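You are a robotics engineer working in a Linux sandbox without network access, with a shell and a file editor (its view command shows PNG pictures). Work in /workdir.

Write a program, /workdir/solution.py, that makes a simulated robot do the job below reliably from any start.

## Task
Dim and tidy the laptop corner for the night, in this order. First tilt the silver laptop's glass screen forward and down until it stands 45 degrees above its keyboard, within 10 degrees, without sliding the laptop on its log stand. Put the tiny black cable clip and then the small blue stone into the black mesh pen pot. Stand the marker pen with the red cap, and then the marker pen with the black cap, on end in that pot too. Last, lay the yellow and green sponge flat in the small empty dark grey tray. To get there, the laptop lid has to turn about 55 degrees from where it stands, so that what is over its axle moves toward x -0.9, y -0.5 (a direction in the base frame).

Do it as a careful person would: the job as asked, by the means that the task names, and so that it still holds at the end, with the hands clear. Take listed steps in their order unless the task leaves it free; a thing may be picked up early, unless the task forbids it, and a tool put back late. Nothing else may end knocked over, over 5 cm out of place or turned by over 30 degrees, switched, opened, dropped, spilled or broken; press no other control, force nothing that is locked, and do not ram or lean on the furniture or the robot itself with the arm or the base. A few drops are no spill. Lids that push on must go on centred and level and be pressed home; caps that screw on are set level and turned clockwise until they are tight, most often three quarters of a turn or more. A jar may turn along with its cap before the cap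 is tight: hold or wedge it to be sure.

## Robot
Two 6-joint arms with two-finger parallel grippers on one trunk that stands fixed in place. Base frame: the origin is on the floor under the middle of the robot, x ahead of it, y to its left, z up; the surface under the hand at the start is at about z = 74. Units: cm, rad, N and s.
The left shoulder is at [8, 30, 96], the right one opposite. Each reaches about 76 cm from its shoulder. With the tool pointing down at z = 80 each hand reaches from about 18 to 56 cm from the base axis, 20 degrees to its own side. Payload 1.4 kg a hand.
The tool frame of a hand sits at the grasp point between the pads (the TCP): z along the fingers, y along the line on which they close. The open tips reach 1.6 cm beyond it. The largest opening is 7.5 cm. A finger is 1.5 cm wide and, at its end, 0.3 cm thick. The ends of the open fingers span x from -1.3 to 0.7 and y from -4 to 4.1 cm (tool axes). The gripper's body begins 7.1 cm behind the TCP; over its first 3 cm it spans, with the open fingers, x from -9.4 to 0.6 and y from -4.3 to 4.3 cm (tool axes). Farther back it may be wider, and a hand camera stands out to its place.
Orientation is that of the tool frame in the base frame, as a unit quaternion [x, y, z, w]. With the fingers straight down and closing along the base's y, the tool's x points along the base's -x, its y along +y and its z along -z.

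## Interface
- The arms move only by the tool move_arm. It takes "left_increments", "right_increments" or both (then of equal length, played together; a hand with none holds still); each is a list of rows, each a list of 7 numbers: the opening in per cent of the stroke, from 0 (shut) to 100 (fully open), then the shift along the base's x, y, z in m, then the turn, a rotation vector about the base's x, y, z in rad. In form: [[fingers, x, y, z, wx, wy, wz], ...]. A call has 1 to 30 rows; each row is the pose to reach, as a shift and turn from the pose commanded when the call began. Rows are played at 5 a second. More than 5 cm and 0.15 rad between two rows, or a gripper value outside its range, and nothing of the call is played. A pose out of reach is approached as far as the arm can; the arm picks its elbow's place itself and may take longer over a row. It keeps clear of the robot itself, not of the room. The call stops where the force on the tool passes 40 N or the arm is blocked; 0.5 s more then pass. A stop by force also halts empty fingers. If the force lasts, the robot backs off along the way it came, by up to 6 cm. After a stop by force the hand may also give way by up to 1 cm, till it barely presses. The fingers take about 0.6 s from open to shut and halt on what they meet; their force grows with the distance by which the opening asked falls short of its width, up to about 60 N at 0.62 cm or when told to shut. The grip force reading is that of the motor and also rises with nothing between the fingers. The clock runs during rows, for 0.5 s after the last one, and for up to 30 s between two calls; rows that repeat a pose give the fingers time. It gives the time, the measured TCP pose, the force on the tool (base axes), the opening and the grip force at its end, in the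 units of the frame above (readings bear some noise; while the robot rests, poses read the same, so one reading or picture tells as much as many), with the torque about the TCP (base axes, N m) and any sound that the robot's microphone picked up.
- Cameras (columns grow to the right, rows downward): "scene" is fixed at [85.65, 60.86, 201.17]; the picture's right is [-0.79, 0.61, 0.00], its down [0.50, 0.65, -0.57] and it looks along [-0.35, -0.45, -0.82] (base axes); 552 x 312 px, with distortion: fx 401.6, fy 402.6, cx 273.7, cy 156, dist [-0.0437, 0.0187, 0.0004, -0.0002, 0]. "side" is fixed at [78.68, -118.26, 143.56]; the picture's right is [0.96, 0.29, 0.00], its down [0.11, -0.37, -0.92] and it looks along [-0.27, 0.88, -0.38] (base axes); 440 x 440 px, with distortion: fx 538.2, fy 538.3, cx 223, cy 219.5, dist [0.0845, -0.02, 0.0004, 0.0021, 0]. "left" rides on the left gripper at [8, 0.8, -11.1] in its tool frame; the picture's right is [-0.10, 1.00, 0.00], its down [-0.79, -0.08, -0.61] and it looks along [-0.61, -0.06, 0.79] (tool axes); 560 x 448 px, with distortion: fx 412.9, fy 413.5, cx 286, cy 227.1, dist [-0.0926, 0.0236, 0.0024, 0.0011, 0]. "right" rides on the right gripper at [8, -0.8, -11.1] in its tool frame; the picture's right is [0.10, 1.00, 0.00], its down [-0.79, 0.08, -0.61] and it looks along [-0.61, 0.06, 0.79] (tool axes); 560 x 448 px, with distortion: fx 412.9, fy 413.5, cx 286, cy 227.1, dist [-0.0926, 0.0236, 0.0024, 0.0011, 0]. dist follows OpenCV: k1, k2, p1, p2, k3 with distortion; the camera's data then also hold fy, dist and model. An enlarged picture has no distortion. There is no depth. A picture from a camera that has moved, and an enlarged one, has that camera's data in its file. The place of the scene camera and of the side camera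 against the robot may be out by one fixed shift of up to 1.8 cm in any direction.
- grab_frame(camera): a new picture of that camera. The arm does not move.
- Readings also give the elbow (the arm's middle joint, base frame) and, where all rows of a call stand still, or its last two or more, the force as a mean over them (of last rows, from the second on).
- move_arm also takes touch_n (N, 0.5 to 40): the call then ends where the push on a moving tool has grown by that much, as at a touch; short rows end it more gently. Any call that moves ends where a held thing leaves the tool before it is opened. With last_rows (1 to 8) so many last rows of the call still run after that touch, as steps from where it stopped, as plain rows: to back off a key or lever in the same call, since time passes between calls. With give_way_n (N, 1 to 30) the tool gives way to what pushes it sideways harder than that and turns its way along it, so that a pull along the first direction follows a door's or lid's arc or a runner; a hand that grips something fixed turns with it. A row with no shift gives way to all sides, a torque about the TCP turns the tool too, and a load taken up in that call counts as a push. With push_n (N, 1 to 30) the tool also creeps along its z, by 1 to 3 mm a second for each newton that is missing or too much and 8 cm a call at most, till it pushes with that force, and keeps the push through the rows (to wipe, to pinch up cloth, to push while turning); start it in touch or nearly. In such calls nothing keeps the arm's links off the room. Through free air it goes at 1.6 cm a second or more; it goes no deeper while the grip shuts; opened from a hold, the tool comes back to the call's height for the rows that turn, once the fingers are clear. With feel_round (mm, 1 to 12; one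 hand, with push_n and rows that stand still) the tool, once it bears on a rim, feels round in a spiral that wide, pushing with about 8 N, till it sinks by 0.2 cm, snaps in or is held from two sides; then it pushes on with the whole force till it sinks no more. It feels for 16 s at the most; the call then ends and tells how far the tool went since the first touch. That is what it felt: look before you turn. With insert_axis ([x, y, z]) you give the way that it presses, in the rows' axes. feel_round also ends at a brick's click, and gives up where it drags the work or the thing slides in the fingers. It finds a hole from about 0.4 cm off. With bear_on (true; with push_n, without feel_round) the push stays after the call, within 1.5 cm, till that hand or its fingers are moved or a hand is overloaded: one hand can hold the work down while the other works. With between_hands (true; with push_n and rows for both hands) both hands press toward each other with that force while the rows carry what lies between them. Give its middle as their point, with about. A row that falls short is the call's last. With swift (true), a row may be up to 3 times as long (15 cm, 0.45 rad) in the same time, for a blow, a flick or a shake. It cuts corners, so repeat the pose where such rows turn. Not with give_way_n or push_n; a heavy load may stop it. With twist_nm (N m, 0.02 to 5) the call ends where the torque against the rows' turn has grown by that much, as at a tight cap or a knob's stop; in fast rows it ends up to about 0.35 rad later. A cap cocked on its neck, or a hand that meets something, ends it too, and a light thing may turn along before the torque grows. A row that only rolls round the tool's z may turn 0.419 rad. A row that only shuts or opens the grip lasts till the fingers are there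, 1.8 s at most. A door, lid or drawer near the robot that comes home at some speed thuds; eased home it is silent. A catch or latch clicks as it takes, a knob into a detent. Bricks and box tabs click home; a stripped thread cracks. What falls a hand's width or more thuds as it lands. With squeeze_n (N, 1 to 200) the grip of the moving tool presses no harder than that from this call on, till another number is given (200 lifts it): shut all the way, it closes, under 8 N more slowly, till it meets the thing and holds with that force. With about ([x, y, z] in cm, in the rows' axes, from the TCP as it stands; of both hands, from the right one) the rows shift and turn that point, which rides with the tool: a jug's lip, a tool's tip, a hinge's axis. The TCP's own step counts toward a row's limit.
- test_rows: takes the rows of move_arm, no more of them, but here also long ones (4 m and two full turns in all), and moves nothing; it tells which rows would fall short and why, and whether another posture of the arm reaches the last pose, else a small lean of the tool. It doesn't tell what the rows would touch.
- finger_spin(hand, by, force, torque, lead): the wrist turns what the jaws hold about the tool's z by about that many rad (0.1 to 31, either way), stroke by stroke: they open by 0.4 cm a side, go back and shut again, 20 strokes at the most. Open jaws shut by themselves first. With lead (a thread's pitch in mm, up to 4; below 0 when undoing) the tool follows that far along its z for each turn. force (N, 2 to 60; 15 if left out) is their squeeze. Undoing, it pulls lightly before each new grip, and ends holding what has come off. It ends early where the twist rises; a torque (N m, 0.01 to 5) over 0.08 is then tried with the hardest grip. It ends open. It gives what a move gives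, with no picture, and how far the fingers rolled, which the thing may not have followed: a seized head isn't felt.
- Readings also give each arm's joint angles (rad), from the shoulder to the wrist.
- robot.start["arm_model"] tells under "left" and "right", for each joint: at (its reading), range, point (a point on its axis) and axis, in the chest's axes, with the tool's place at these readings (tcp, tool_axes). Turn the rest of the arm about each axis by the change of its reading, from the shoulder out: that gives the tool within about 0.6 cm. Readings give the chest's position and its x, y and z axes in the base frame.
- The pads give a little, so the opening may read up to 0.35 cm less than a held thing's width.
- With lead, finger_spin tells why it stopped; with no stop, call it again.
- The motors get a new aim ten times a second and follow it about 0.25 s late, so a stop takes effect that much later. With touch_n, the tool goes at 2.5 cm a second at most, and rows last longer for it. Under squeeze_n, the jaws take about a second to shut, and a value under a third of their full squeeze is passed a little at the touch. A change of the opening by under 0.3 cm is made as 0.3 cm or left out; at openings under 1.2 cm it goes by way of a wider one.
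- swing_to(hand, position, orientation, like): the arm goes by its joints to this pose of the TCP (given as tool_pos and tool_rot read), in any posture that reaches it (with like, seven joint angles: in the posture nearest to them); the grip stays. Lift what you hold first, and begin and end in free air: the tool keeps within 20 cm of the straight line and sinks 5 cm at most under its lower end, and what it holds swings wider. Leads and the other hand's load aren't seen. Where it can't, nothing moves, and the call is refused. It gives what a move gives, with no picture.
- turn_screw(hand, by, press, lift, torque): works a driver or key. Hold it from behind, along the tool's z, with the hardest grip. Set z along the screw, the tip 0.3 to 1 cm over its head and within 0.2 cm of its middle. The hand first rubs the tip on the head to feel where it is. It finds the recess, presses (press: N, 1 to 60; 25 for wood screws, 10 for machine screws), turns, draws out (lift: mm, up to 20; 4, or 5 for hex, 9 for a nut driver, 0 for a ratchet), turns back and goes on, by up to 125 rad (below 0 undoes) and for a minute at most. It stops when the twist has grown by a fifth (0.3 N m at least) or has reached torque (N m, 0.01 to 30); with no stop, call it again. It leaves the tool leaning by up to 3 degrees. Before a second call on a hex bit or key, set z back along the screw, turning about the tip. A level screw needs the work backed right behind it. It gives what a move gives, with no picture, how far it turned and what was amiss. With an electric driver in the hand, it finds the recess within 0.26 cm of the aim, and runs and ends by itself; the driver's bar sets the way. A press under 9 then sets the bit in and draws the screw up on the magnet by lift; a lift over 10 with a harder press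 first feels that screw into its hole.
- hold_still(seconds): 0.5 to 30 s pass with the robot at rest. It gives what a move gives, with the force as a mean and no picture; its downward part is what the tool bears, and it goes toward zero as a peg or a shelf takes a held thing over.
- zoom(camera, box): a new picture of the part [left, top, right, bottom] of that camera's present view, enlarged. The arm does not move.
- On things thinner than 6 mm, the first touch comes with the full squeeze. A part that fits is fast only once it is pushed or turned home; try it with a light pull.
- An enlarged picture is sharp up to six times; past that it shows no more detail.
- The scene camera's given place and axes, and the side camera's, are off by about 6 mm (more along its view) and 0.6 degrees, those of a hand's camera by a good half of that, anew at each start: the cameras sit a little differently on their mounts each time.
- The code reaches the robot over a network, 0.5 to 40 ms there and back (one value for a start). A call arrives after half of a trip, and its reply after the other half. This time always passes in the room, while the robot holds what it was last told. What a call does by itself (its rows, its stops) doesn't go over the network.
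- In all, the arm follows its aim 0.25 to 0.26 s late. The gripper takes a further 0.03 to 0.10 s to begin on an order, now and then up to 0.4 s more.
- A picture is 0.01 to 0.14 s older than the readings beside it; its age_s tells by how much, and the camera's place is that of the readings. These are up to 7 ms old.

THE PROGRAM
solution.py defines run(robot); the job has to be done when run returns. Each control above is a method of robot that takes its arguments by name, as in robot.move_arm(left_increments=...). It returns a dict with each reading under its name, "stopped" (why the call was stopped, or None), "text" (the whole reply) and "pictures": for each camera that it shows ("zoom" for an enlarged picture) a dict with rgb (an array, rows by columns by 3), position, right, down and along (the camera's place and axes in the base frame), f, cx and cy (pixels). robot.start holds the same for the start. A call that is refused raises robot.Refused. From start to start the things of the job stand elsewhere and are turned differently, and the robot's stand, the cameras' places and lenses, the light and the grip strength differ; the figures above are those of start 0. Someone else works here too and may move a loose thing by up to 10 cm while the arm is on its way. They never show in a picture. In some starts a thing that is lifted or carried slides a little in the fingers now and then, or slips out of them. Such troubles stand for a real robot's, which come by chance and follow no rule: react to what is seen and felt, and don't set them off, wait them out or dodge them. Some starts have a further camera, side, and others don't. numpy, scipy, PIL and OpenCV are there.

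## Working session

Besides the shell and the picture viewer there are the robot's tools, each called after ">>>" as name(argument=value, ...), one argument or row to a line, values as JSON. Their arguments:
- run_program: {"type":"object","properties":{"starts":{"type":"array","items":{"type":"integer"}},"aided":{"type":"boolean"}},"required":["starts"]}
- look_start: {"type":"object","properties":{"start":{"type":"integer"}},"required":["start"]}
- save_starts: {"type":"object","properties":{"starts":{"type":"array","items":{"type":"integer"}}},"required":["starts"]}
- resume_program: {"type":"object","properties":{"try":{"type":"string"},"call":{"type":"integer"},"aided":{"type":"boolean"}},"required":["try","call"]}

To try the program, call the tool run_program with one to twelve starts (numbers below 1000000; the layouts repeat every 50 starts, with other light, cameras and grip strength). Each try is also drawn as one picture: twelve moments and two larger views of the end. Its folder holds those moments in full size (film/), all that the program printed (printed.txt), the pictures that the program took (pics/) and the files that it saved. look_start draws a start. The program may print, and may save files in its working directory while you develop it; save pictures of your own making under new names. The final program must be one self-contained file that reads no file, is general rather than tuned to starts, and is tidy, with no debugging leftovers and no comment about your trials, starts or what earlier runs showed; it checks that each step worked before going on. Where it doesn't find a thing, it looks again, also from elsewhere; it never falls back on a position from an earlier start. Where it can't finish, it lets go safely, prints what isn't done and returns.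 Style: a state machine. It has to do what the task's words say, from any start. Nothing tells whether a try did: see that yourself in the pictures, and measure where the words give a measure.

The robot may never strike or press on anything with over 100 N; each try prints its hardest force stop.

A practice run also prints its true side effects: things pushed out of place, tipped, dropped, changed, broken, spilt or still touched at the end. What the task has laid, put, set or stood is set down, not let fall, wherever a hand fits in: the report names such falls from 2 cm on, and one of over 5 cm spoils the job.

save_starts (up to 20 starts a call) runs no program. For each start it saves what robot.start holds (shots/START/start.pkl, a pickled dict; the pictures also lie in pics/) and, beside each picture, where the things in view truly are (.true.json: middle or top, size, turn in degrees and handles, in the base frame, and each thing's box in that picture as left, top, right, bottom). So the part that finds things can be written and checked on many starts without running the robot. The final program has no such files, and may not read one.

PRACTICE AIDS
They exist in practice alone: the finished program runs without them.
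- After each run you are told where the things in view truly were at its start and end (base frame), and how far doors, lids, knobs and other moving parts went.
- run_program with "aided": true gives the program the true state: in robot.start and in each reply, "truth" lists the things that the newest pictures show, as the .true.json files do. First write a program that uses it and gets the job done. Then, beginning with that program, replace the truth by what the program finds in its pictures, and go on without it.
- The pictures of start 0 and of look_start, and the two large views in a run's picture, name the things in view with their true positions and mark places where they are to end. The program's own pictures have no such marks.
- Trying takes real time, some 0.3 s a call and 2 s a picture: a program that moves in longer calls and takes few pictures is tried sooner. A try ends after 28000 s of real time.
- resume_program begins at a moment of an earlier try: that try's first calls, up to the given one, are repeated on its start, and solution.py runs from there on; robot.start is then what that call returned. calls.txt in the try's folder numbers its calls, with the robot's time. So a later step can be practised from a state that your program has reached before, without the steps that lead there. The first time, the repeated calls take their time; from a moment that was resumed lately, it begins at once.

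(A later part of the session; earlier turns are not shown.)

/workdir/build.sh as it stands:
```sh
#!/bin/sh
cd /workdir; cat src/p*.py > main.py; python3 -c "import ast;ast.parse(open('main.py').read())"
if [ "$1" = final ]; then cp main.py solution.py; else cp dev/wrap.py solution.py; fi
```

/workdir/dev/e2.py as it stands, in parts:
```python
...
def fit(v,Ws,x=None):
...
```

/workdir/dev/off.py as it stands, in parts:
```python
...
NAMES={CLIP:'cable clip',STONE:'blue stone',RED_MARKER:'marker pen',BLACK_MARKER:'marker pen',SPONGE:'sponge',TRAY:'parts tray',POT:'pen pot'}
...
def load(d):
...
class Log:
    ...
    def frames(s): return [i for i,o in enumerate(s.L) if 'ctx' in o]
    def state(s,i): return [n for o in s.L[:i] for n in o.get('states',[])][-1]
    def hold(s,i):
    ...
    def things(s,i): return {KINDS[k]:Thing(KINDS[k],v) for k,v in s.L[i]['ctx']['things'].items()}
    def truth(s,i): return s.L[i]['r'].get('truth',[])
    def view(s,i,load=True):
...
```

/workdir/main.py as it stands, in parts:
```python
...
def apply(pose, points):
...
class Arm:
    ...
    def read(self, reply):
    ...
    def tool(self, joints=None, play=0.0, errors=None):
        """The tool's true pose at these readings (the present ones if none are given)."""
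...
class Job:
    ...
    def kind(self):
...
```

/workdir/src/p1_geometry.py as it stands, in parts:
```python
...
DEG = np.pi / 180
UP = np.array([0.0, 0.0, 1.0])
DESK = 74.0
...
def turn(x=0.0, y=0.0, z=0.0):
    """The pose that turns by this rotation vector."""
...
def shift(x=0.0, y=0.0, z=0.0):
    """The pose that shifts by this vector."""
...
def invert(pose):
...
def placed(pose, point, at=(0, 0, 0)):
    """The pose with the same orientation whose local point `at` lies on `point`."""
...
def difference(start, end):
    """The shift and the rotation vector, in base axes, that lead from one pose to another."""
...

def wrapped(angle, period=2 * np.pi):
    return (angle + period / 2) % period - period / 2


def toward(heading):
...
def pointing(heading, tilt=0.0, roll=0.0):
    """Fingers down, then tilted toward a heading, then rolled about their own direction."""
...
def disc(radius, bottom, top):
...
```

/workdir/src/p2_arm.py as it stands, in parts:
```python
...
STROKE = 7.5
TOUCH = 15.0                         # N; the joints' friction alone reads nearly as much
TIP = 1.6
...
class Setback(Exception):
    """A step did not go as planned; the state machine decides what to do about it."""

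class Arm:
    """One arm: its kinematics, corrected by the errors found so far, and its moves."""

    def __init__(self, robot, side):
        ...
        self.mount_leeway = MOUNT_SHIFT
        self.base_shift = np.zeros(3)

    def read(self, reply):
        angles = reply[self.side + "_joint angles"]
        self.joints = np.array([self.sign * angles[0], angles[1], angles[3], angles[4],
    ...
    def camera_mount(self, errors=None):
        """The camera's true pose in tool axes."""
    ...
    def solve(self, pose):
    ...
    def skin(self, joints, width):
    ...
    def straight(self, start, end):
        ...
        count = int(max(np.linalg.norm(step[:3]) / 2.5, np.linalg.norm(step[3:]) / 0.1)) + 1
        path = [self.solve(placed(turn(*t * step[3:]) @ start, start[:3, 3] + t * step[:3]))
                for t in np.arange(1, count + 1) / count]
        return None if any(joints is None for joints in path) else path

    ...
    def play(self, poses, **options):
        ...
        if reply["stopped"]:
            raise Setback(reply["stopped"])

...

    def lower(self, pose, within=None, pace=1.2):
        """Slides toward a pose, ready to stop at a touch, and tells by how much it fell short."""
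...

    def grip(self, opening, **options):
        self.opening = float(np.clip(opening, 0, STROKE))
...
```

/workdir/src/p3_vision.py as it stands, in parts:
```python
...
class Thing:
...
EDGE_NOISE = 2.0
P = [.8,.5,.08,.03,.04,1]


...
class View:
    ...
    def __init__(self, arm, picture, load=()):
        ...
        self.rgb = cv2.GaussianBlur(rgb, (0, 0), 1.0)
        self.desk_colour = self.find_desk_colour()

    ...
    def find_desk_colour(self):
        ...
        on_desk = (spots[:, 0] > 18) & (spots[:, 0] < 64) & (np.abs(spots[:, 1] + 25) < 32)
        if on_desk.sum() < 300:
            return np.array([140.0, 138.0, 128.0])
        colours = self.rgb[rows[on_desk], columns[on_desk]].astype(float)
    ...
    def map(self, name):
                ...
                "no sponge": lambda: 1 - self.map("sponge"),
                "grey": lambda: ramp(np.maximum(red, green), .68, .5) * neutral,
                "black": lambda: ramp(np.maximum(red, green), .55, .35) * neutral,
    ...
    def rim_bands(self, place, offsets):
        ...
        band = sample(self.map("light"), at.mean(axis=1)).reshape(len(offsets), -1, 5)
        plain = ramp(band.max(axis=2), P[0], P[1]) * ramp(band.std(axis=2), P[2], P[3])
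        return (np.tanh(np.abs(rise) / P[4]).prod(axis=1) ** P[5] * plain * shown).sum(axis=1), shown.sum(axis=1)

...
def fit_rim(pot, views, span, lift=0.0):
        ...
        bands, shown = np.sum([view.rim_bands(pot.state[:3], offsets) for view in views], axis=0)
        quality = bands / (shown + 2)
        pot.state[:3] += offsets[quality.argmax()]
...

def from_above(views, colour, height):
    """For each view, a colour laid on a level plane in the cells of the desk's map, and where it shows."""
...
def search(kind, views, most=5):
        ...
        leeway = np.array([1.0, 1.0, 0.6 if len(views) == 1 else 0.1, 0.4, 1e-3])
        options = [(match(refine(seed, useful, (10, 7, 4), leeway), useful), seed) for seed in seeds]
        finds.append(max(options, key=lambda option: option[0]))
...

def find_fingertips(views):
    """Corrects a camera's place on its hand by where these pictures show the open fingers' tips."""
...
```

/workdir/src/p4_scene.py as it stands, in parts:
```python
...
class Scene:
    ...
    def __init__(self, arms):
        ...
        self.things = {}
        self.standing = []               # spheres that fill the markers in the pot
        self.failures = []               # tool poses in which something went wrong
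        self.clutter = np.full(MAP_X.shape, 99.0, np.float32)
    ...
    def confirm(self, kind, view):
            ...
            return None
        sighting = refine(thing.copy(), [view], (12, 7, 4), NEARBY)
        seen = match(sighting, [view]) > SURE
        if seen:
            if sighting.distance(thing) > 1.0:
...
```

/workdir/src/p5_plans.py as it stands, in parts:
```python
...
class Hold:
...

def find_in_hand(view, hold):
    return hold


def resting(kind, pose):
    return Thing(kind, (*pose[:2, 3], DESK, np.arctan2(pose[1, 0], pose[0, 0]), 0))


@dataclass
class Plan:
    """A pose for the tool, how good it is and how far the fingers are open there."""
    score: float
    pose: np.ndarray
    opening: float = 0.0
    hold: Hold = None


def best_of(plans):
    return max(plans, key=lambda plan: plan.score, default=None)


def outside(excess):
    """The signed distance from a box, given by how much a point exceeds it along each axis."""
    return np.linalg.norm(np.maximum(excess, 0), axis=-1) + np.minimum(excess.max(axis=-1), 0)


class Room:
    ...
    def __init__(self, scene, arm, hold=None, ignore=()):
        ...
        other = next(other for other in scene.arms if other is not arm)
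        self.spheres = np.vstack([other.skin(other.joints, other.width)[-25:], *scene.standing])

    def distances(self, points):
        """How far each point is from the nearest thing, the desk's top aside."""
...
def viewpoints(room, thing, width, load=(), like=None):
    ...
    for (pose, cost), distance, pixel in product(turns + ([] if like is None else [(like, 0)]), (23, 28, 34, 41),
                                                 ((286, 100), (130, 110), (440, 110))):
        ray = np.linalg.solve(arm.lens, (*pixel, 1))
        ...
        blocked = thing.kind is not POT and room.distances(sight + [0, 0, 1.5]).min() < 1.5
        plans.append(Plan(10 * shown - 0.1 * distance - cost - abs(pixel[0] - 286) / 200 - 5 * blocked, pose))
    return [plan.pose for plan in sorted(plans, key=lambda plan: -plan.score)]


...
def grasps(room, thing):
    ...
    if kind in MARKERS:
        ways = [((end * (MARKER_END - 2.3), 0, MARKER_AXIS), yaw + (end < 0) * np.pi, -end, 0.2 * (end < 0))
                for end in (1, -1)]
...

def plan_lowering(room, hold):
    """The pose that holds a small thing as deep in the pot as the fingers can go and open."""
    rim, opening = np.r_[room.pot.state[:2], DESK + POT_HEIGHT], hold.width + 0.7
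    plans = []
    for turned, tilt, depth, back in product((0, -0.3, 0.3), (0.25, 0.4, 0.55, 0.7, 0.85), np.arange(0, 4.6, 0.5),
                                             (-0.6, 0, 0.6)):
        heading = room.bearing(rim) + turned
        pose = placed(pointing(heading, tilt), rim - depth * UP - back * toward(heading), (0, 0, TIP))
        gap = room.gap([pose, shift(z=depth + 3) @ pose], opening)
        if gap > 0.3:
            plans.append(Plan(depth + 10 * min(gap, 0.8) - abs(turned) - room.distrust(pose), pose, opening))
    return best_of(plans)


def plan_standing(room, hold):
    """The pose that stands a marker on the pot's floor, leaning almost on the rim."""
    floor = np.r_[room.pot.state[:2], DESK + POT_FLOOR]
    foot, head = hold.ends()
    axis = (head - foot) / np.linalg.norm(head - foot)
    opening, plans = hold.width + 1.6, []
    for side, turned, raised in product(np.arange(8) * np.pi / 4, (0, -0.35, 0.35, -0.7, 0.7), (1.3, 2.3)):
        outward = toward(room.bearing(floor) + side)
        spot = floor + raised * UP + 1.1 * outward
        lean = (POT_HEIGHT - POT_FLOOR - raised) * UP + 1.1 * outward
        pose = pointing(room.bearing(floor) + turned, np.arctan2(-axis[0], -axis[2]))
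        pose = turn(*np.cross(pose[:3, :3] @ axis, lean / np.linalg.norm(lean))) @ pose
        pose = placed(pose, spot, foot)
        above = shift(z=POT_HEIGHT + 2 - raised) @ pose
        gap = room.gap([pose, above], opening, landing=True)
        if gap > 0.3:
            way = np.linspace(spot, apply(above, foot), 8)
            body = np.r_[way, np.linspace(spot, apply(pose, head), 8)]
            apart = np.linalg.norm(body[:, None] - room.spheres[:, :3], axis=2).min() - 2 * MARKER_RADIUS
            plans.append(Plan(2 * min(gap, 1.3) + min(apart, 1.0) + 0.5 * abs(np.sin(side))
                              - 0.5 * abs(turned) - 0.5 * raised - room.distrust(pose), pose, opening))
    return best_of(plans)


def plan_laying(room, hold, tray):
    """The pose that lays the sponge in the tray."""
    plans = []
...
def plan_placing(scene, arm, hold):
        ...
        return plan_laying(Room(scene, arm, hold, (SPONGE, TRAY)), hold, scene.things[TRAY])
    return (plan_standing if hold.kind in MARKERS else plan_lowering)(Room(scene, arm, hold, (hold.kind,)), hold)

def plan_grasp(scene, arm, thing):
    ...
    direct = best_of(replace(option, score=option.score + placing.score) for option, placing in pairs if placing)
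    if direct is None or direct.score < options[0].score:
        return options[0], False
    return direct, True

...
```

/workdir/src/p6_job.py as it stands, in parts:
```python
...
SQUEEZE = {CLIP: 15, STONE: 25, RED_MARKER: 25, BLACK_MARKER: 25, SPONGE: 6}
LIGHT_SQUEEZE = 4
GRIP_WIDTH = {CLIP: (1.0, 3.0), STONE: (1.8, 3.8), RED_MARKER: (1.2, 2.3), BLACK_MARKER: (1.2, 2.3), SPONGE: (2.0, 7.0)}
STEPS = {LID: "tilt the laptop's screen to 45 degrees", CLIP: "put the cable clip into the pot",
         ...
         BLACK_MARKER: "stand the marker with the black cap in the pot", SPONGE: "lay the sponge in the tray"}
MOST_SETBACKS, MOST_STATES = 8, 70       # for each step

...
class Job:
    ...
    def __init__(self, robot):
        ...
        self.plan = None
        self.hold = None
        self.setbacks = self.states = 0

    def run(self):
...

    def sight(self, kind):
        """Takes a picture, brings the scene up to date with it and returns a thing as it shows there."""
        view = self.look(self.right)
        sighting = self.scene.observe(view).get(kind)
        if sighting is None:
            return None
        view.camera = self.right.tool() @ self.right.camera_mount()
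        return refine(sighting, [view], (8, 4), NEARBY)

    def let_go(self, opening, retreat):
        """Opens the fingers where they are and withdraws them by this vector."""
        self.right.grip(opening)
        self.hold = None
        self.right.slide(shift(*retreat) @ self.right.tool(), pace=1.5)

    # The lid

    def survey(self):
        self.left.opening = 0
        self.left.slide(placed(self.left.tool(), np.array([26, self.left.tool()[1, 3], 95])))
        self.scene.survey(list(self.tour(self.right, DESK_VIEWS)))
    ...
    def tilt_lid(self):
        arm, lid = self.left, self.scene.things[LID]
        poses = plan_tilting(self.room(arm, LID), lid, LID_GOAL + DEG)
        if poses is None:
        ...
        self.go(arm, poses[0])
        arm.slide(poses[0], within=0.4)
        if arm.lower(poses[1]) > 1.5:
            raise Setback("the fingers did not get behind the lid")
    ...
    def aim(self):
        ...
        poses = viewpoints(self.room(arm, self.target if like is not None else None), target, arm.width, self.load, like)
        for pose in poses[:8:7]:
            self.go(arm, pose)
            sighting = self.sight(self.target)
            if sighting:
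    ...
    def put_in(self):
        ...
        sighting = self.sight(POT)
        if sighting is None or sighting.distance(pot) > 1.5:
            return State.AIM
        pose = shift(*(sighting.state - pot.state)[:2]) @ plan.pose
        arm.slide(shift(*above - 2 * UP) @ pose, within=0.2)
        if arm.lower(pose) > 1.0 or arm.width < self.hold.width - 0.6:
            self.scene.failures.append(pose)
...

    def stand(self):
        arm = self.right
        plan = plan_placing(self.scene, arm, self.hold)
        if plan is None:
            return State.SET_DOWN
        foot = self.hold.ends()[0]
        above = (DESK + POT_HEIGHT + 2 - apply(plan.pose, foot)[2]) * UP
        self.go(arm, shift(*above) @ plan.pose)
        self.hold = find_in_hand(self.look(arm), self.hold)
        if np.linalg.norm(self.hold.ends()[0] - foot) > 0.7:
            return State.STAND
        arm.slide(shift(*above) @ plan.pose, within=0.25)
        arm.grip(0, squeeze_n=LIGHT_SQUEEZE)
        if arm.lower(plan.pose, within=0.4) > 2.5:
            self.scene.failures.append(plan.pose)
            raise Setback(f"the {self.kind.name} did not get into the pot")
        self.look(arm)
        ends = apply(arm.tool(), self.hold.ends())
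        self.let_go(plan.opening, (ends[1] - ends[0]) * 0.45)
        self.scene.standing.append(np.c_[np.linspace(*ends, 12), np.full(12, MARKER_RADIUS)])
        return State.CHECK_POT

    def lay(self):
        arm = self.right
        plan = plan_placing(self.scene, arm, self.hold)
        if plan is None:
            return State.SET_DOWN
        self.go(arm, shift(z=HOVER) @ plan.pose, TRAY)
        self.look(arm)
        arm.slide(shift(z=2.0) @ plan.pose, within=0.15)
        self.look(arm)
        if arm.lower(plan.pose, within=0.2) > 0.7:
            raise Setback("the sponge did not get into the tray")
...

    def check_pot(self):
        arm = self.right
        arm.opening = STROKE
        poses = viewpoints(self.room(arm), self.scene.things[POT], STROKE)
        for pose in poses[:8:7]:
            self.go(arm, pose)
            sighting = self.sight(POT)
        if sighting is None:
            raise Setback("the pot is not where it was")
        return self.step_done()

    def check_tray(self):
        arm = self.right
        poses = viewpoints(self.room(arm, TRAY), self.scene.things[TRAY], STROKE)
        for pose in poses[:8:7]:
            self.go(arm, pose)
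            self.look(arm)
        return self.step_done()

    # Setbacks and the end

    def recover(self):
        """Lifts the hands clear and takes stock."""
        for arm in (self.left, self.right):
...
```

```bash
cd /workdir && python3 - <<'E'
def sub(path,a,b,n=1):
    s=open(path).read(); assert s.count(a)>=1,(path,a); open(path,'w').write(s.replace(a,b,n))
p='src/p3_vision.py'
sub(p,'\nP = [.8,.5,.08,.03,.04,1]','')
sub(p,'P[0], P[1]','0.8, 0.5'); sub(p,'P[2], P[3]','0.08, 0.03'); sub(p,'/ P[4]).prod(axis=1) ** P[5]','/ 0.04).prod(axis=1)')
sub(p,'quality = bands / (shown + 2)','quality = bands / (0.8 * shown + 2)')
E
./build.sh; cd dev; cat > t20.py <<'E'
from off import *
for d in sys.argv[1:]:
  G=Log(d)
  for i in G.frames():
    h=G.hold(i)
    if not h or h.kind in (CLIP,STONE): continue
    v=G.view(i); T=G.truth(i); c=apply(v.arm.tool()@h.pose,(0,0,h.kind.size[2]/2)); P=[t for t in T if t['name']=='pen pot' and 'centre' in t]
    if P: off=np.r_[G.things(i)[POT].state[:2]-P[0]['centre'][:2],0]
    m=[t for t in T if t['name']==NAMES[h.kind] and 'centre' in t]
    if m:
        t=min(m,key=lambda t:np.linalg.norm(t['centre']-c)); ax=(v.arm.tool()@h.pose)[:3,0]
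        print(d,i,G.state(i),'model-true',c-off-t['centre'],'tilt',t.get('tilt'),round(np.degrees(np.arcsin(abs(ax[2]))),1),t.get('foot_top_z'),'tool tilt',round(np.arccos(-v.arm.tool()[2,2]),2))
E
python3 t20.py 013_start1; python3 - <<'E'
import pickle
L=pickle.load(open('/workdir/runs/013_start1/log.pkl','rb'))
for t in L[233]['r']['truth']:
    if 'key' not in t['name']: print(t)
print(L[201]['r']['text'])
E
python3 calls.py 013_start1 192 204
```

```text
013_start1 191 aim model-true [ 0.39 -0.01 -0.15] tilt 23 23.5 [86.2, 93.3] tool tilt 0.27
013_start1 193 stand model-true [ 0.01  0.19 -0.05] tilt 90 81.8 [85.7, 99.4] tool tilt 1.42
013_start1 202 stand model-true [ 0.16  0.08 -0.28] tilt 90 82.4 [76.7, 90.4] tool tilt 1.46
013_start1 218 aim model-true [-0.02  0.2  -0.14] tilt 39 38.9 [83.6, 93.5] tool tilt 0.26
013_start1 220 stand model-true [ 0.15 -0.14 -0.38] tilt 90 81.6 [86.1, 99.8] tool tilt 1.15
013_start1 227 stand model-true [ 0.11 -0.23 -0.47] tilt 90 82.3 [76.6, 90.2] tool tilt 1.18
013_start1 243 aim model-true [-0.23  0.44 -0.09] tilt None 0.2 None tool tilt 0.14
013_start1 245 lay model-true [-0.11  0.29 -0.09] tilt None 0.6 None tool tilt 0.15
013_start1 250 lay model-true [-0.13  0.22 -0.03] tilt None 0.1 None tool tilt 0.14
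{'name': 'laptop lid', 'centre': [50.7, 18.2, 93.1], 'handles': [[44.4, 14.5, 101.1]], 'moves': 'turns', 'axis': [-0.5, 0.87, 0.0], 'pivot': [57.3, 22.0, 84.7], 'now': 47.7, 'shut_open': [0.0, 125.0]}
{'name': 'cable clip', 'centre': [54.5, -14.1, 75.2], 'size': [2.2, 1.6, 2.3], 'yaw': 128.0, 'tilt': 90, 'foot_top_z': [74.4, 76.0]}
{'name': 'pen pot', 'centre': [55.8, -15.9, 78.9], 'size': [8.0, 8.0, 9.8], 'yaw': 18.0, 'tilt': 0, 'foot_top_z': [74.0, 83.8]}
{'name': 'blue stone', 'centre': [56.3, -16.4, 75.6], 'size': [3.4, 2.8, 2.4], 'yaw': 45.0, 'tilt': 0, 'foot_top_z': [74.4, 76.8]}
{'name': 'marker pen', 'centre': [57.2, -18.4, 83.5], 'size': [13.5, 2.0, 1.8], 'yaw': -70.0, 'tilt': 90, 'foot_top_z': [76.7, 90.4]}
{'name': 'pen pot', 'top': [55.8, -15.9, 74.4], 'size': [5.5, 5.5], 'yaw': 18.0}
{'name': 'marker pen', 'centre': [55.0, -13.5, 83.3], 'size': [13.5, 2.0, 1.8], 'yaw': 126.0, 'tilt': 94, 'foot_top_z': [76.5, 90.2]}
{'name': 'sponge', 'centre': [37.8, -14.9, 75.6], 'corners': [[41.1, -19.2, 74.3], [40.5, -10.3, 75.7], [34.5, -10.6, 74.3], [35.1, -19.6, 74.3]], 'top_z': 77.2}
{'name': 'parts tray', 'top': [56.6, -30.5, 74.3], 'size': [12.0, 7.6], 'yaw': -97.0}
{'name': 'parts tray', 'centre': [56.6, -30.5, 74.8], 'size': [13.0, 8.5, 1.6], 'yaw': -97.0, 'tilt': 0, 'foot_top_z': [74.0, 75.6]}
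time: 387.4
left_tool_pos: [25.36, 49.36, 97.76]
left_tool_rot: [-0.326, 0.942, 0.0, 0.081]
left_ft_force: [0.3, 0.3, 0.0]
left_ft_torque: [0.0, 0.02, 0.05]
left_width: 0.0
left_finger_force: 44.0
left_joint angles: [-0.808, 0.037, 0.0, 1.782, 1.176, 1.496, -0.136]
left_elbow: [8.1, 32.18, 122.39]
right_tool_pos: [55.37, -18.77, 89.51]
right_tool_rot: [-0.073, 0.716, 0.169, 0.673]
right_ft_force: [-1.5, -0.2, 1.4]
right_ft_torque: [0.0, -0.09, -0.04]
right_width: 2.0
right_finger_force: 8.3
right_joint angles: [0.147, 0.599, 0.0, 2.368, -1.358, 1.368, 0.136]
right_elbow: [22.72, -27.52, 117.79]
right joints allow a turn about the tool's z of: [1.92, -2.094]
chest position: [-0.02, 0.0, 96.02]
chest axes: [[1.0, 0.0, 0.0001], [0.0, 1.0, 0.0], [-0.0001, 0.0, 1.0]]
192 r 16 g0 [-0.45  6.94  6.09]  -> [ 54.63 -19.36  98.7 ] w 1.96 F [ 0.2 -0.4  3.2]  
193 grab_frame 
194 r 1 g0 [0.17 0.63 0.02]  -> [ 54.71 -18.73  98.31] w 1.96 F [-3.9 -1.   0.9]  
195 r 1 g0 [ 0.1  -0.    0.45]  -> [ 54.7  -18.71  98.36] w 1.96 F [-1.6 -0.6 -2.4]  
196 r 1 g0 [0.1  0.01 0.38]  -> [ 54.9  -18.67  98.68] w 1.96 F [-1.9 -1.1 -1. ]  
197 r 4 g0 [0. 0. 0.] {'squeeze_n': 4} -> [ 54.91 -18.66  98.69] w 2.0 F [-1.9 -1.7 -1. ]  
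198 r 10 g0 [ -0.04  -0.05 -10.21] {'touch_n': 15.0} -> [ 55.15 -18.64  89.65] w 2.0 F [-1.8 -0.6  3.4]  
199 r 1 g0 [-0.28 -0.05 -1.09] {'touch_n': 15.0} -> [ 55.18 -18.59  89.61] w 2.0 F [-0.6 -1.4  3.3]  
200 r 1 g0 [-0.29 -0.2  -1.08] {'touch_n': 15.0} -> [ 55.23 -18.63  89.54] w 2.0 F [-2.8  0.   3.7]  
201 r 1 g0 [-0.38 -0.13 -1.04] {'touch_n': 15.0} -> [ 55.37 -18.77  89.51] w 2.0 F [-1.5 -0.2  1.4]  
202 grab_frame 
203 r 4 g47 [0. 0. 0.]  -> [ 54.44 -18.85  86.72] w 3.59 F [ 0.2 -0.1  0.6]  
204 r 6 g47 [ 0.01 -0.82  6.05]  -> [ 54.11 -19.5   91.45] w 3.59 F [ 3.   0.4 -4.4]  ['check_pot']
```

```bash
cd /workdir
python3 - <<'E'
def sub(path,a,b,n=1):
    s=open(path).read(); assert s.count(a)>=1,(path,a); open(path,'w').write(s.replace(a,b,n))
def cut(path,a,b,new):
    s=open(path).read(); i=s.index(a); j=s.index(b,i) if b else len(s); open(path,'w').write(s[:i]+new+s[j:])
# geometry
sub('src/p1_geometry.py','''def wrapped(''','''def moved(pose, step):
    """The pose after such a shift and rotation vector."""
    return placed(turn(*step[3:]) @ pose, pose[:3, 3] + step[:3])


def wrapped(''')
# arm
p='src/p2_arm.py'
sub(p,'''        path = [self.solve(placed(turn(*t * step[3:]) @ start, start[:3, 3] + t * step[:3]))
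                for t in np.arange(1, count + 1) / count]''','''        path = [self.solve(moved(start, step * k / count)) for k in range(1, count + 1)]''')
sub(p,'''class Arm:''','''class Obstructed(Setback):
    """A move was stopped by a force."""


class Arm:''')
sub(p,'''            raise Setback(reply["stopped"])''','''            raise (Obstructed if "force" in reply["stopped"] else Setback)(reply["stopped"])''')
cut(p,'    def lower(','    def grip(','''    def lower(self, pose, within=0.3, pace=1.2):
        """Slides gently to a pose and tells by how much it fell short. Where something is in the way,
        it takes back the strain that the soft joints have built up."""
        strain, short = np.zeros(6), np.inf
        for _ in range(4):
            try:
                self.slide(pose, pace=pace, touch_n=TOUCH)
                strain += difference(self.tool(), pose)
            except Obstructed:
                strain[:] = 0
            before, short = short, np.linalg.norm(self.tool()[:3, 3] - pose[:3, 3])
            if short < within or short > max(0.6, before - 0.2):
                break
        if short > 0.6:
            self.slide(moved(self.tool(), -0.7 * strain))
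        return short

''')
sub(p,'TOUCH = 15.0 ','TOUCH = 18.0 ')
sub(p,'''        self.base_shift = np.zeros(3)

''','''        self.base_shift = np.zeros(3)
        self.desk_colour = np.array([140.0, 138.0, 128.0])

''')
# vision
p='src/p3_vision.py'
sub(p,'self.desk_colour = self.find_desk_colour()','self.desk_colour = arm.desk_colour = self.find_desk_colour()')
sub(p,'''        if on_desk.sum() < 300:
            return np.array([140.0, 138.0, 128.0])''','''        if on_desk.sum() < 1500:
            return self.arm.desk_colour''')
sub(p,'''                "grey": lambda''','''                "white": lambda: ramp(blue, .4, .6),
                "blueness": lambda: np.log(cv2.blur(blue, (5, 5)) / cv2.blur(red, (5, 5))),
                "grey": lambda''')
sub(p,'''def from_above(''','''def fit(thing, views, leeway):
    """Moves a thing to where these pictures show it, near where it is, and tells how well they show it."""
    if thing.kind is POT:
        return fit_rim(thing, views, 1.8, min(2 * leeway[2], 0.8))
    return match(refine(thing, views, (12, 7, 4), leeway), views)


def from_above(''')
sub(p,'options = [(match(refine(seed, useful, (10, 7, 4), leeway), useful), seed) for seed in seeds]','options = [(fit(seed, useful, leeway), seed) for seed in seeds]')
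sub(p,'''def find_fingertips(''','''def search_pot_floor(views, pot, stone_is_in):
    """Where the clip and the stone show on the pot's floor, as seen from its middle."""
    spots = np.array([spot for spot in product(np.arange(-2.6, 2.7, 0.2), repeat=2) if np.hypot(*spot) < 2.7])
    patch = np.r_[disc(1.0, 0, 0)[:32:4], disc(0.5, 0, 0)[:32:4]]

    def relative(colour, radius, height):
        points = pot.state[:3] + np.c_[spots, np.full(len(spots), POT_FLOOR + height)][:, None] + radius * patch
        values = [sample(view.map(colour), view.project(points)).mean(axis=1) for view in views]
        return np.mean(values, axis=0)

    found, light = {}, relative("light", 0.7, 0.7)
    if stone_is_in:
        blueness = relative("blueness", 1.1, 1.4)
        if blueness.max() - np.percentile(blueness, 25) > 0.1:
            found[STONE] = spots[blueness.argmax()]
    clear = np.linalg.norm(spots - found.get(STONE, 99), axis=1) > 2.2
    if light[clear].min() < 0.85 * np.median(light):
        found[CLIP] = spots[clear][light[clear].argmin()]
    return found


def search_standing(kind, foot_end, views, pot):
    """How well these pictures show a marker that stands in the pot, and points along its axis."""
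    feet = np.array([foot for foot in product(*[np.arange(-3, 3.1, 0.5)] * 2, (0, 1.2, 2.4)) if np.hypot(*foot[:2]) < 3.1])
    feet = feet + POT_FLOOR * UP
    rests = np.array([radius * toward(angle) + POT_HEIGHT * UP
                      for radius, count in ((2.9, 36), (1.9, 12), (0.8, 5)) for angle in np.arange(count) * 2 * np.pi / count])
    axes = (rests - feet[:, None]).reshape(-1, 1, 3)
    axes /= np.linalg.norm(axes, axis=2, keepdims=True)
    along = np.linspace(0.4, 2 * MARKER_END - 0.4, 18)
    points = pot.state[:3] + np.repeat(feet, len(rests), axis=0)[:, None] + along[:, None] * axes
    coloured = np.abs(foot_end * (MARKER_END - along) + 2) > 4
    total, seen = 0, 0
    for view in views:
        across = np.cross(axes, points[:, :1] - view.camera[:3, 3])
        across /= np.linalg.norm(across, axis=2, keepdims=True)
        pixels = [view.project(points + offset * across) for offset in (-0.5, 0.5, -1.25, 1.25)]
        inside = [np.where(coloured, sample(view.map(kind.parts[0].colour), at), sample(view.map("white"), at))
                  for at in pixels[:2]]
        tones = [sample(view.map("tone"), at) for at in pixels]
        steps = [np.tanh(np.linalg.norm(tones[side] - tones[side + 2], axis=2) / 0.5) for side in (0, 1)]
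        shown = sample(view.hidden, pixels[0], outside=1) == 0
        total += (np.minimum(*inside) * (steps[0] + steps[1]) / 2 * shown).sum(axis=1)
        seen += shown.sum(axis=1)
    quality = total / np.maximum(seen, 0.6 * len(along) * len(views))
    return quality.max(), points[quality.argmax()]


def find_fingertips(''')
# scene
p='src/p4_scene.py'
sub(p,'''        sighting = refine(thing.copy(), [view], (12, 7, 4), NEARBY)
        seen = match(sighting, [view]) > SURE
''','''        sighting = thing.copy()
        seen = fit(sighting, [view], NEARBY) > SURE
''')
sub(p,'''        self.standing = []               # spheres that fill the markers in the pot
''','''        self.lying = {}                  # where the clip and the stone lie, from the pot's middle
        self.standing = {}               # points along the markers in the pot, from its middle
        self.blocked = []                # spots at which a marker did not reach the pot's floor
''')
# plans
p='src/p5_plans.py'
cut(p,'def find_in_hand','def resting','''def find_in_hand(view, hold):
    """The hold of a marker as the hand's camera shows it: it may have turned between the fingers."""
    grip = np.array([apply(invert(hold.pose), (0, 0, 0))[0], 0, MARKER_AXIS])
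    kind = replace(hold.kind, parts=tuple(replace(part, points=part.points - grip, cue="tone") for part in hold.kind.parts))
    view.camera = invert(hold.pose @ shift(*grip)) @ view.arm.camera_mount()
    view.hidden = hand_mask(view.arm, view.width)
    leeway = np.array([0.5, 0.2, 0.1, 0.02, 0.1])
    fits = [refine(Thing(kind, (0, 0, 0, 0, pitch)), [view], (8, 5, 3), leeway) for pitch in np.arange(-4, 5) * 0.12]
    best = max(fits, key=lambda marker: match(marker, [view]) - 0.2 * abs(marker.state[4]))
    print("in hand", round(match(best, [view]), 2), best.state)
    if match(best, [view]) < 0.35:
        return hold
    return replace(hold, pose=hold.pose @ shift(*grip) @ best.pose @ shift(*-grip))


def behind_mesh(view, hold):
    """Whether the pot's mesh shows in front of a held marker's barrel."""
    points = [(x, y, MARKER_AXIS) for x in np.arange(-5.6, 1.5, 0.05) for y in (-0.3, 0, 0.3)]
    pixels = project(view.arm.lens, view.arm.camera_mount(), apply(hold.pose, points))
    pixels = pixels[sample(hand_mask(view.arm, view.width), pixels, outside=1) == 0]
    grain = np.median(np.linalg.norm(sample(view.map("slope"), pixels), axis=1))
    print("grain", round(grain, 3))
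    return grain > 0.0


''')
sub(p,'''        self.spheres = np.vstack([other.skin(other.joints, other.width)[-25:], *scene.standing])''','''        self.spheres = np.vstack([other.skin(other.joints, other.width)[-25:],
                                  *(np.c_[points + self.pot.state[:3], np.full(len(points), MARKER_RADIUS)]
                                    for points in scene.standing.values())])''')
sub(p,'''        plans.append(Plan(10 * shown - 0.1 * distance - cost - abs(pixel[0] - 286) / 200 - 5 * blocked, pose))
    return [plan.pose for plan in sorted(plans, key=lambda plan: -plan.score)]
''','''        plans.append(Plan(20 * shown - 0.1 * distance - cost - abs(pixel[0] - 286) / 200 - 5 * blocked, pose))
    poses = []
    for plan in sorted(plans, key=lambda plan: -plan.score):
        if all(np.linalg.norm((plan.pose @ mount - pose @ mount)[:2, 3]) > 11 for pose in poses):
            poses.append(plan.pose)
    return poses
''')
sub(p,'((286, 100), (130, 110), (440, 110))):','((286, 100), (286, 135), (130, 120), (440, 120))):')
cut(p,'def plan_lowering','def plan_laying','''def plan_lowering(room, hold):
    """The pose that holds a small thing as deep in the pot as the fingers can go and open. The far side
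    is best: it leaves the near side of the floor to the markers."""
    rim, opening = np.r_[room.pot.state[:2], DESK + POT_HEIGHT], hold.width + 0.7
    plans = []
    for turned, tilt, depth, far in product((0, -0.3, 0.3), (0.25, 0.4, 0.55, 0.7, 0.85), np.arange(0.5, 4.1, 0.5),
                                            (0, 0.6, 1.2, 1.8)):
        heading = room.bearing(rim) + turned
        pose = placed(pointing(heading, tilt), rim - depth * UP + far * toward(heading), (0, 0, TIP))
        gap = room.gap([pose, shift(z=depth + 3) @ pose], opening)
        if gap > 0.3:
            plans.append(Plan(depth + 10 * min(gap, 0.8) + 1.3 * far - abs(turned) - room.distrust(pose), pose, opening))
    return best_of(plans)


def floor_room(scene, spots, shafts):
    """How much room a marker's foot has at these spots of the pot's floor, with these markers in it."""
    taken = [(*spot, 1.6 if kind is STONE else 1.2) for kind, spot in scene.lying.items()]
    taken += [(*spot, 0.9) for spot in scene.blocked] + [(*point[:2], 0.9) for points in shafts for point in points]
    taken = np.array(taken + [(99, 99, 0)])
    return (np.linalg.norm(spots[:, None, :2] - taken[:, :2], axis=2) - taken[:, 2]).min(axis=1) - 0.85


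def plan_standing(scene, room, hold):
    """The pose that stands a marker on a free spot of the pot's floor, leaning almost on the rim."""
    middle, shafts = room.pot.state[:3], list(scene.standing.values())
    bearing, opening = room.bearing(middle), hold.width + 1.6
    foot, head = hold.ends()
    axis = (head - foot) / np.linalg.norm(head - foot)
    spots = np.array([radius * toward(bearing + angle) + POT_FLOOR * UP for radius, count in ((0, 1), (1.2, 6), (1.9, 12), (2.4, 16))
                      for angle in np.arange(count) * 2 * np.pi / count])
    free = np.minimum(floor_room(scene, spots, shafts), 0.6) - 0.1 * np.linalg.norm(spots[:, :2], axis=1)
    stances = []
    for index, side in product(np.argsort(-free)[:10], np.arange(12) * np.pi / 6):
        lean = 2.1 * toward(bearing + side) + POT_HEIGHT * UP - spots[index]
        shaft = spots[index] + np.linspace(0, 1.4, 10)[:, None] * lean
        if 1.3 < np.linalg.norm(lean[:2]) < 3.6:
            if shafts:
                spare = np.linalg.norm(shaft[:, None, :2] - shafts[0][:, :2], axis=2).min() - 2 * MARKER_RADIUS
            else:
                spare = floor_room(scene, spots, [shaft]).max() + 0.3 * min(np.cos(side), 0)
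            score = 3 * free[index] + 2 * min(spare, 0.6) - 0.3 * np.linalg.norm(lean[:2])
            stances += [(score - 0.5 * abs(turned), spots[index], lean, turned) for turned in (0, -0.35, 0.35, -0.7, 0.7)]
    best = None
    for score, spot, lean, turned in sorted(stances, key=lambda stance: -stance[0]):
        if best and best.score > score + 2 * 1.0:
            break
        pose = pointing(bearing + turned, np.arctan2(-axis[0], -axis[2]))
        pose = placed(turn(*np.cross(pose[:3, :3] @ axis, lean / np.linalg.norm(lean))) @ pose, middle + spot, foot)
        gap = room.gap([pose], opening, landing=True)
        if gap > 0.25 and room.gap([shift(z=POT_HEIGHT + 2) @ pose], opening) > 0.25:
            best = best_of(filter(None, (best, Plan(score + 2 * min(gap, 1.0) - room.distrust(pose), pose, opening))))
    return best


''')
sub(p,'''    return (plan_standing if hold.kind in MARKERS else plan_lowering)(Room(scene, arm, hold, (hold.kind,)), hold)''','''    room = Room(scene, arm, hold, (hold.kind,))
    return plan_standing(scene, room, hold) if hold.kind in MARKERS else plan_lowering(room, hold)''')
sub(p,'''    if direct is None or direct.score < options[0].score:
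        return options[0], False
    return direct, True''','''    return (direct, True) if direct else (options[0], False)''')
sub(p,'(MARKER_END - 2.3)','(MARKER_END - 1.9)')
# job
p='src/p6_job.py'
cut(p,'    def sight(','    def let_go','''    def sight(self, kind):
        """Takes a picture, brings the scene up to date with it and returns a thing as it lies from the hand."""
        view = self.look(self.right)
        sighting = self.scene.observe(view).get(kind)
        if sighting:
            view.play[:] = 0
            view.reset()
            fit(sighting, [view], NEARBY)
        return sighting

    def inspect(self, kind):
        """Two pictures of the pot or the tray from different sides."""
        self.right.opening = STROKE
        poses = viewpoints(self.room(self.right, kind if kind is TRAY else None), self.scene.things[kind], STROKE)
        views = list(self.tour(self.right, poses[:2]))
        if not views:
            raise Setback(f"the {kind.name} can't be looked at")
        return views

''')
sub(p,'''        for pose in poses[:8:7]:
            self.go(arm, pose)
            sighting = self.sight(self.target)''','''        for pose in poses[:2]:
            self.go(arm, pose)
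            sighting = self.sight(self.target)''')
sub(p,'''        if sighting is None or sighting.distance(pot) > 1.5:
            return State.AIM
''','''        if sighting is None or sighting.distance(pot) > 1.5:
            raise Setback("the pot is not where it was")
''')
cut(p,'    def stand(','    def lay(','''    def stand(self):
        arm, scene = self.right, self.scene
        plan = plan_placing(scene, arm, self.hold)
        if plan is None:
            return State.SET_DOWN
        foot, above = self.hold.ends()[0], shift(z=POT_HEIGHT + 2) @ plan.pose
        self.go(arm, above)
        self.hold = find_in_hand(self.look(arm), self.hold)
        slipped = plan.pose[:3, :3] @ (self.hold.ends()[0] - foot)
        if np.linalg.norm(slipped) > 0.6:
            return State.STAND
        pose = shift(*-slipped) @ plan.pose
        arm.slide(shift(z=POT_HEIGHT) @ pose, within=0.25)
        short = arm.lower(shift(z=3.2) @ pose, within=0.25, pace=2.0)
        short = 3.2 + short if short > 0.6 else arm.lower(pose)
        print("short", round(short, 2))
        if short > 3.2 or not behind_mesh(self.look(arm), self.hold):
            arm.slide(above)
            scene.failures.append(pose)
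            raise Setback(f"the {self.kind.name} did not get into the pot")
        if short > 0.8 and len(scene.blocked) < MOST_PROBES:
            scene.blocked.append((apply(plan.pose, foot) - scene.things[POT].state[:3])[:2])
            arm.slide(above)
            return State.STAND
        self.feet[self.kind] = self.hold.foot
        ends = apply(arm.tool(), self.hold.ends())
        scene.standing[self.kind] = np.linspace(*ends, 18) - scene.things[POT].state[:3]
        scene.blocked.clear()
        self.let_go(plan.opening, (ends[1] - ends[0]) * 0.45)
        return State.CHECK_POT

''')
cut(p,'    def check_pot(','    # Setbacks and the end','''    def check_pot(self):
        scene, views = self.scene, self.inspect(POT)
        pot = scene.things[POT].copy()
        if fit(pot, views, NEARBY) < 0.8 * SURE:
            raise Setback("the pot is not where it was")
        scene.things[POT] = pot.copy()
        if self.kind in MARKERS:
            for kind, foot in self.feet.items():
                quality, points = search_standing(kind, foot, views, pot)
                print("standing", kind.name, round(quality, 2), points[[0, -1]] - pot.state[:3])
                scene.standing[kind] = points - pot.state[:3]
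                for view in views:
                    view.hide((points[:, None] + disc(0.6, 0, 0)).reshape(-1, 3))
        else:
            scene.lying = search_pot_floor(views, pot, self.kind is STONE)
            print("lying", {k.name: v for k, v in scene.lying.items()})
        return self.step_done()

    def check_tray(self):
        self.inspect(TRAY)
        return self.step_done()

''')
sub(p,'MOST_SETBACKS, MOST_STATES = 8, 70       # for each step','MOST_SETBACKS, MOST_STATES, MOST_PROBES = 8, 70, 5       # for each step')
sub(p,'LIGHT_SQUEEZE = 4\n','')
sub(p,'''        self.hold = None
        self.setbacks''','''        self.hold = None
        self.feet = {}                   # the end that each marker in the pot stands on
        self.setbacks''')
sub(p,'arm.slide(poses[0], within=0.4)\n        if arm.lower(poses[1]) > 1.5:','arm.slide(poses[0], within=0.7)\n        if arm.lower(poses[1], within=0.7) > 1.5:')
sub(p,'LID_GOAL + DEG)','LID_GOAL - DEG)')
sub(p,'if arm.lower(pose) > 1.0 or','if arm.lower(pose, within=0.5) > 1.0 or')
E
./build.sh; cd dev; cat > t21.py <<'E'
from off import *
G=Log('013_start1')
for i in (193,220): v=G.view(i); find_in_hand(v,G.hold(i))
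for i in (193,202,220,227): behind_mesh(G.view(i),G.hold(i))
for ids,st in (((72,74),0),((173,175),1),((60,),0)):
    V=[G.view(i) for i in ids]; pot=G.things(ids[0])[POT]; print(fit(pot,V,NEARBY),{k.name:v for k,v in search_pot_floor(V,pot,st).items()})
for ids in ((173,175),(206,208),(231,233)):
    V=[G.view(i) for i in ids]; pot=G.things(ids[0])[POT]; fit(pot,V,NEARBY)
    for K in MARKERS:
        t=time.time(); q,p=search_standing(K,-1,V,pot); print(ids,K.name,round(q,2),p[0]-pot.state[:3],p.mean(0)-pot.state[:3],round(time.time()-t,1))
        if q>.4: [v.hide((p[:,None]+disc(.6,0,0)).reshape(-1,3)) for v in V]
E
python3 t21.py
```

```text
in hand 0.71 [-0.26  0.03  0.01 -0.01 -0.03]
in hand 0.81 [-0.05  0.02  0.07  0.   -0.05]
grain 0.008
grain 0.046
grain 0.007
grain 0.021
0.8408785510643371 {'cable clip': array([-2.4,  1.2])}
0.8034793972782991 {'blue stone': array([-0.2, -0.8]), 'cable clip': array([-2.,  1.])}
0.8616433967334373 {'cable clip': array([ 2.6, -0.6])}
(173, 175) marker with the red cap 0.07 [0.34 2.9  3.15] [-2.22  1.31  8.71] 1.0
(173, 175) marker with the black cap 0.26 [ 1.86 -1.98  1.98] [-0.27 -1.73  7.92] 0.5
(206, 208) marker with the red cap 0.79 [ 1.99 -0.58  1.99] [ 1.89 -1.88  8.18] 0.5
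(206, 208) marker with the black cap 0.35 [ 0.49 -0.51  0.8 ] [ 0.32 -0.69  7.11] 0.3
(231, 233) marker with the red cap 0.78 [ 1.52 -0.58  1.99] [ 1.79 -1.88  8.17] 0.4
(231, 233) marker with the black cap 0.78 [0.93 2.04 1.99] [-0.21  2.69  8.18] 0.3
```

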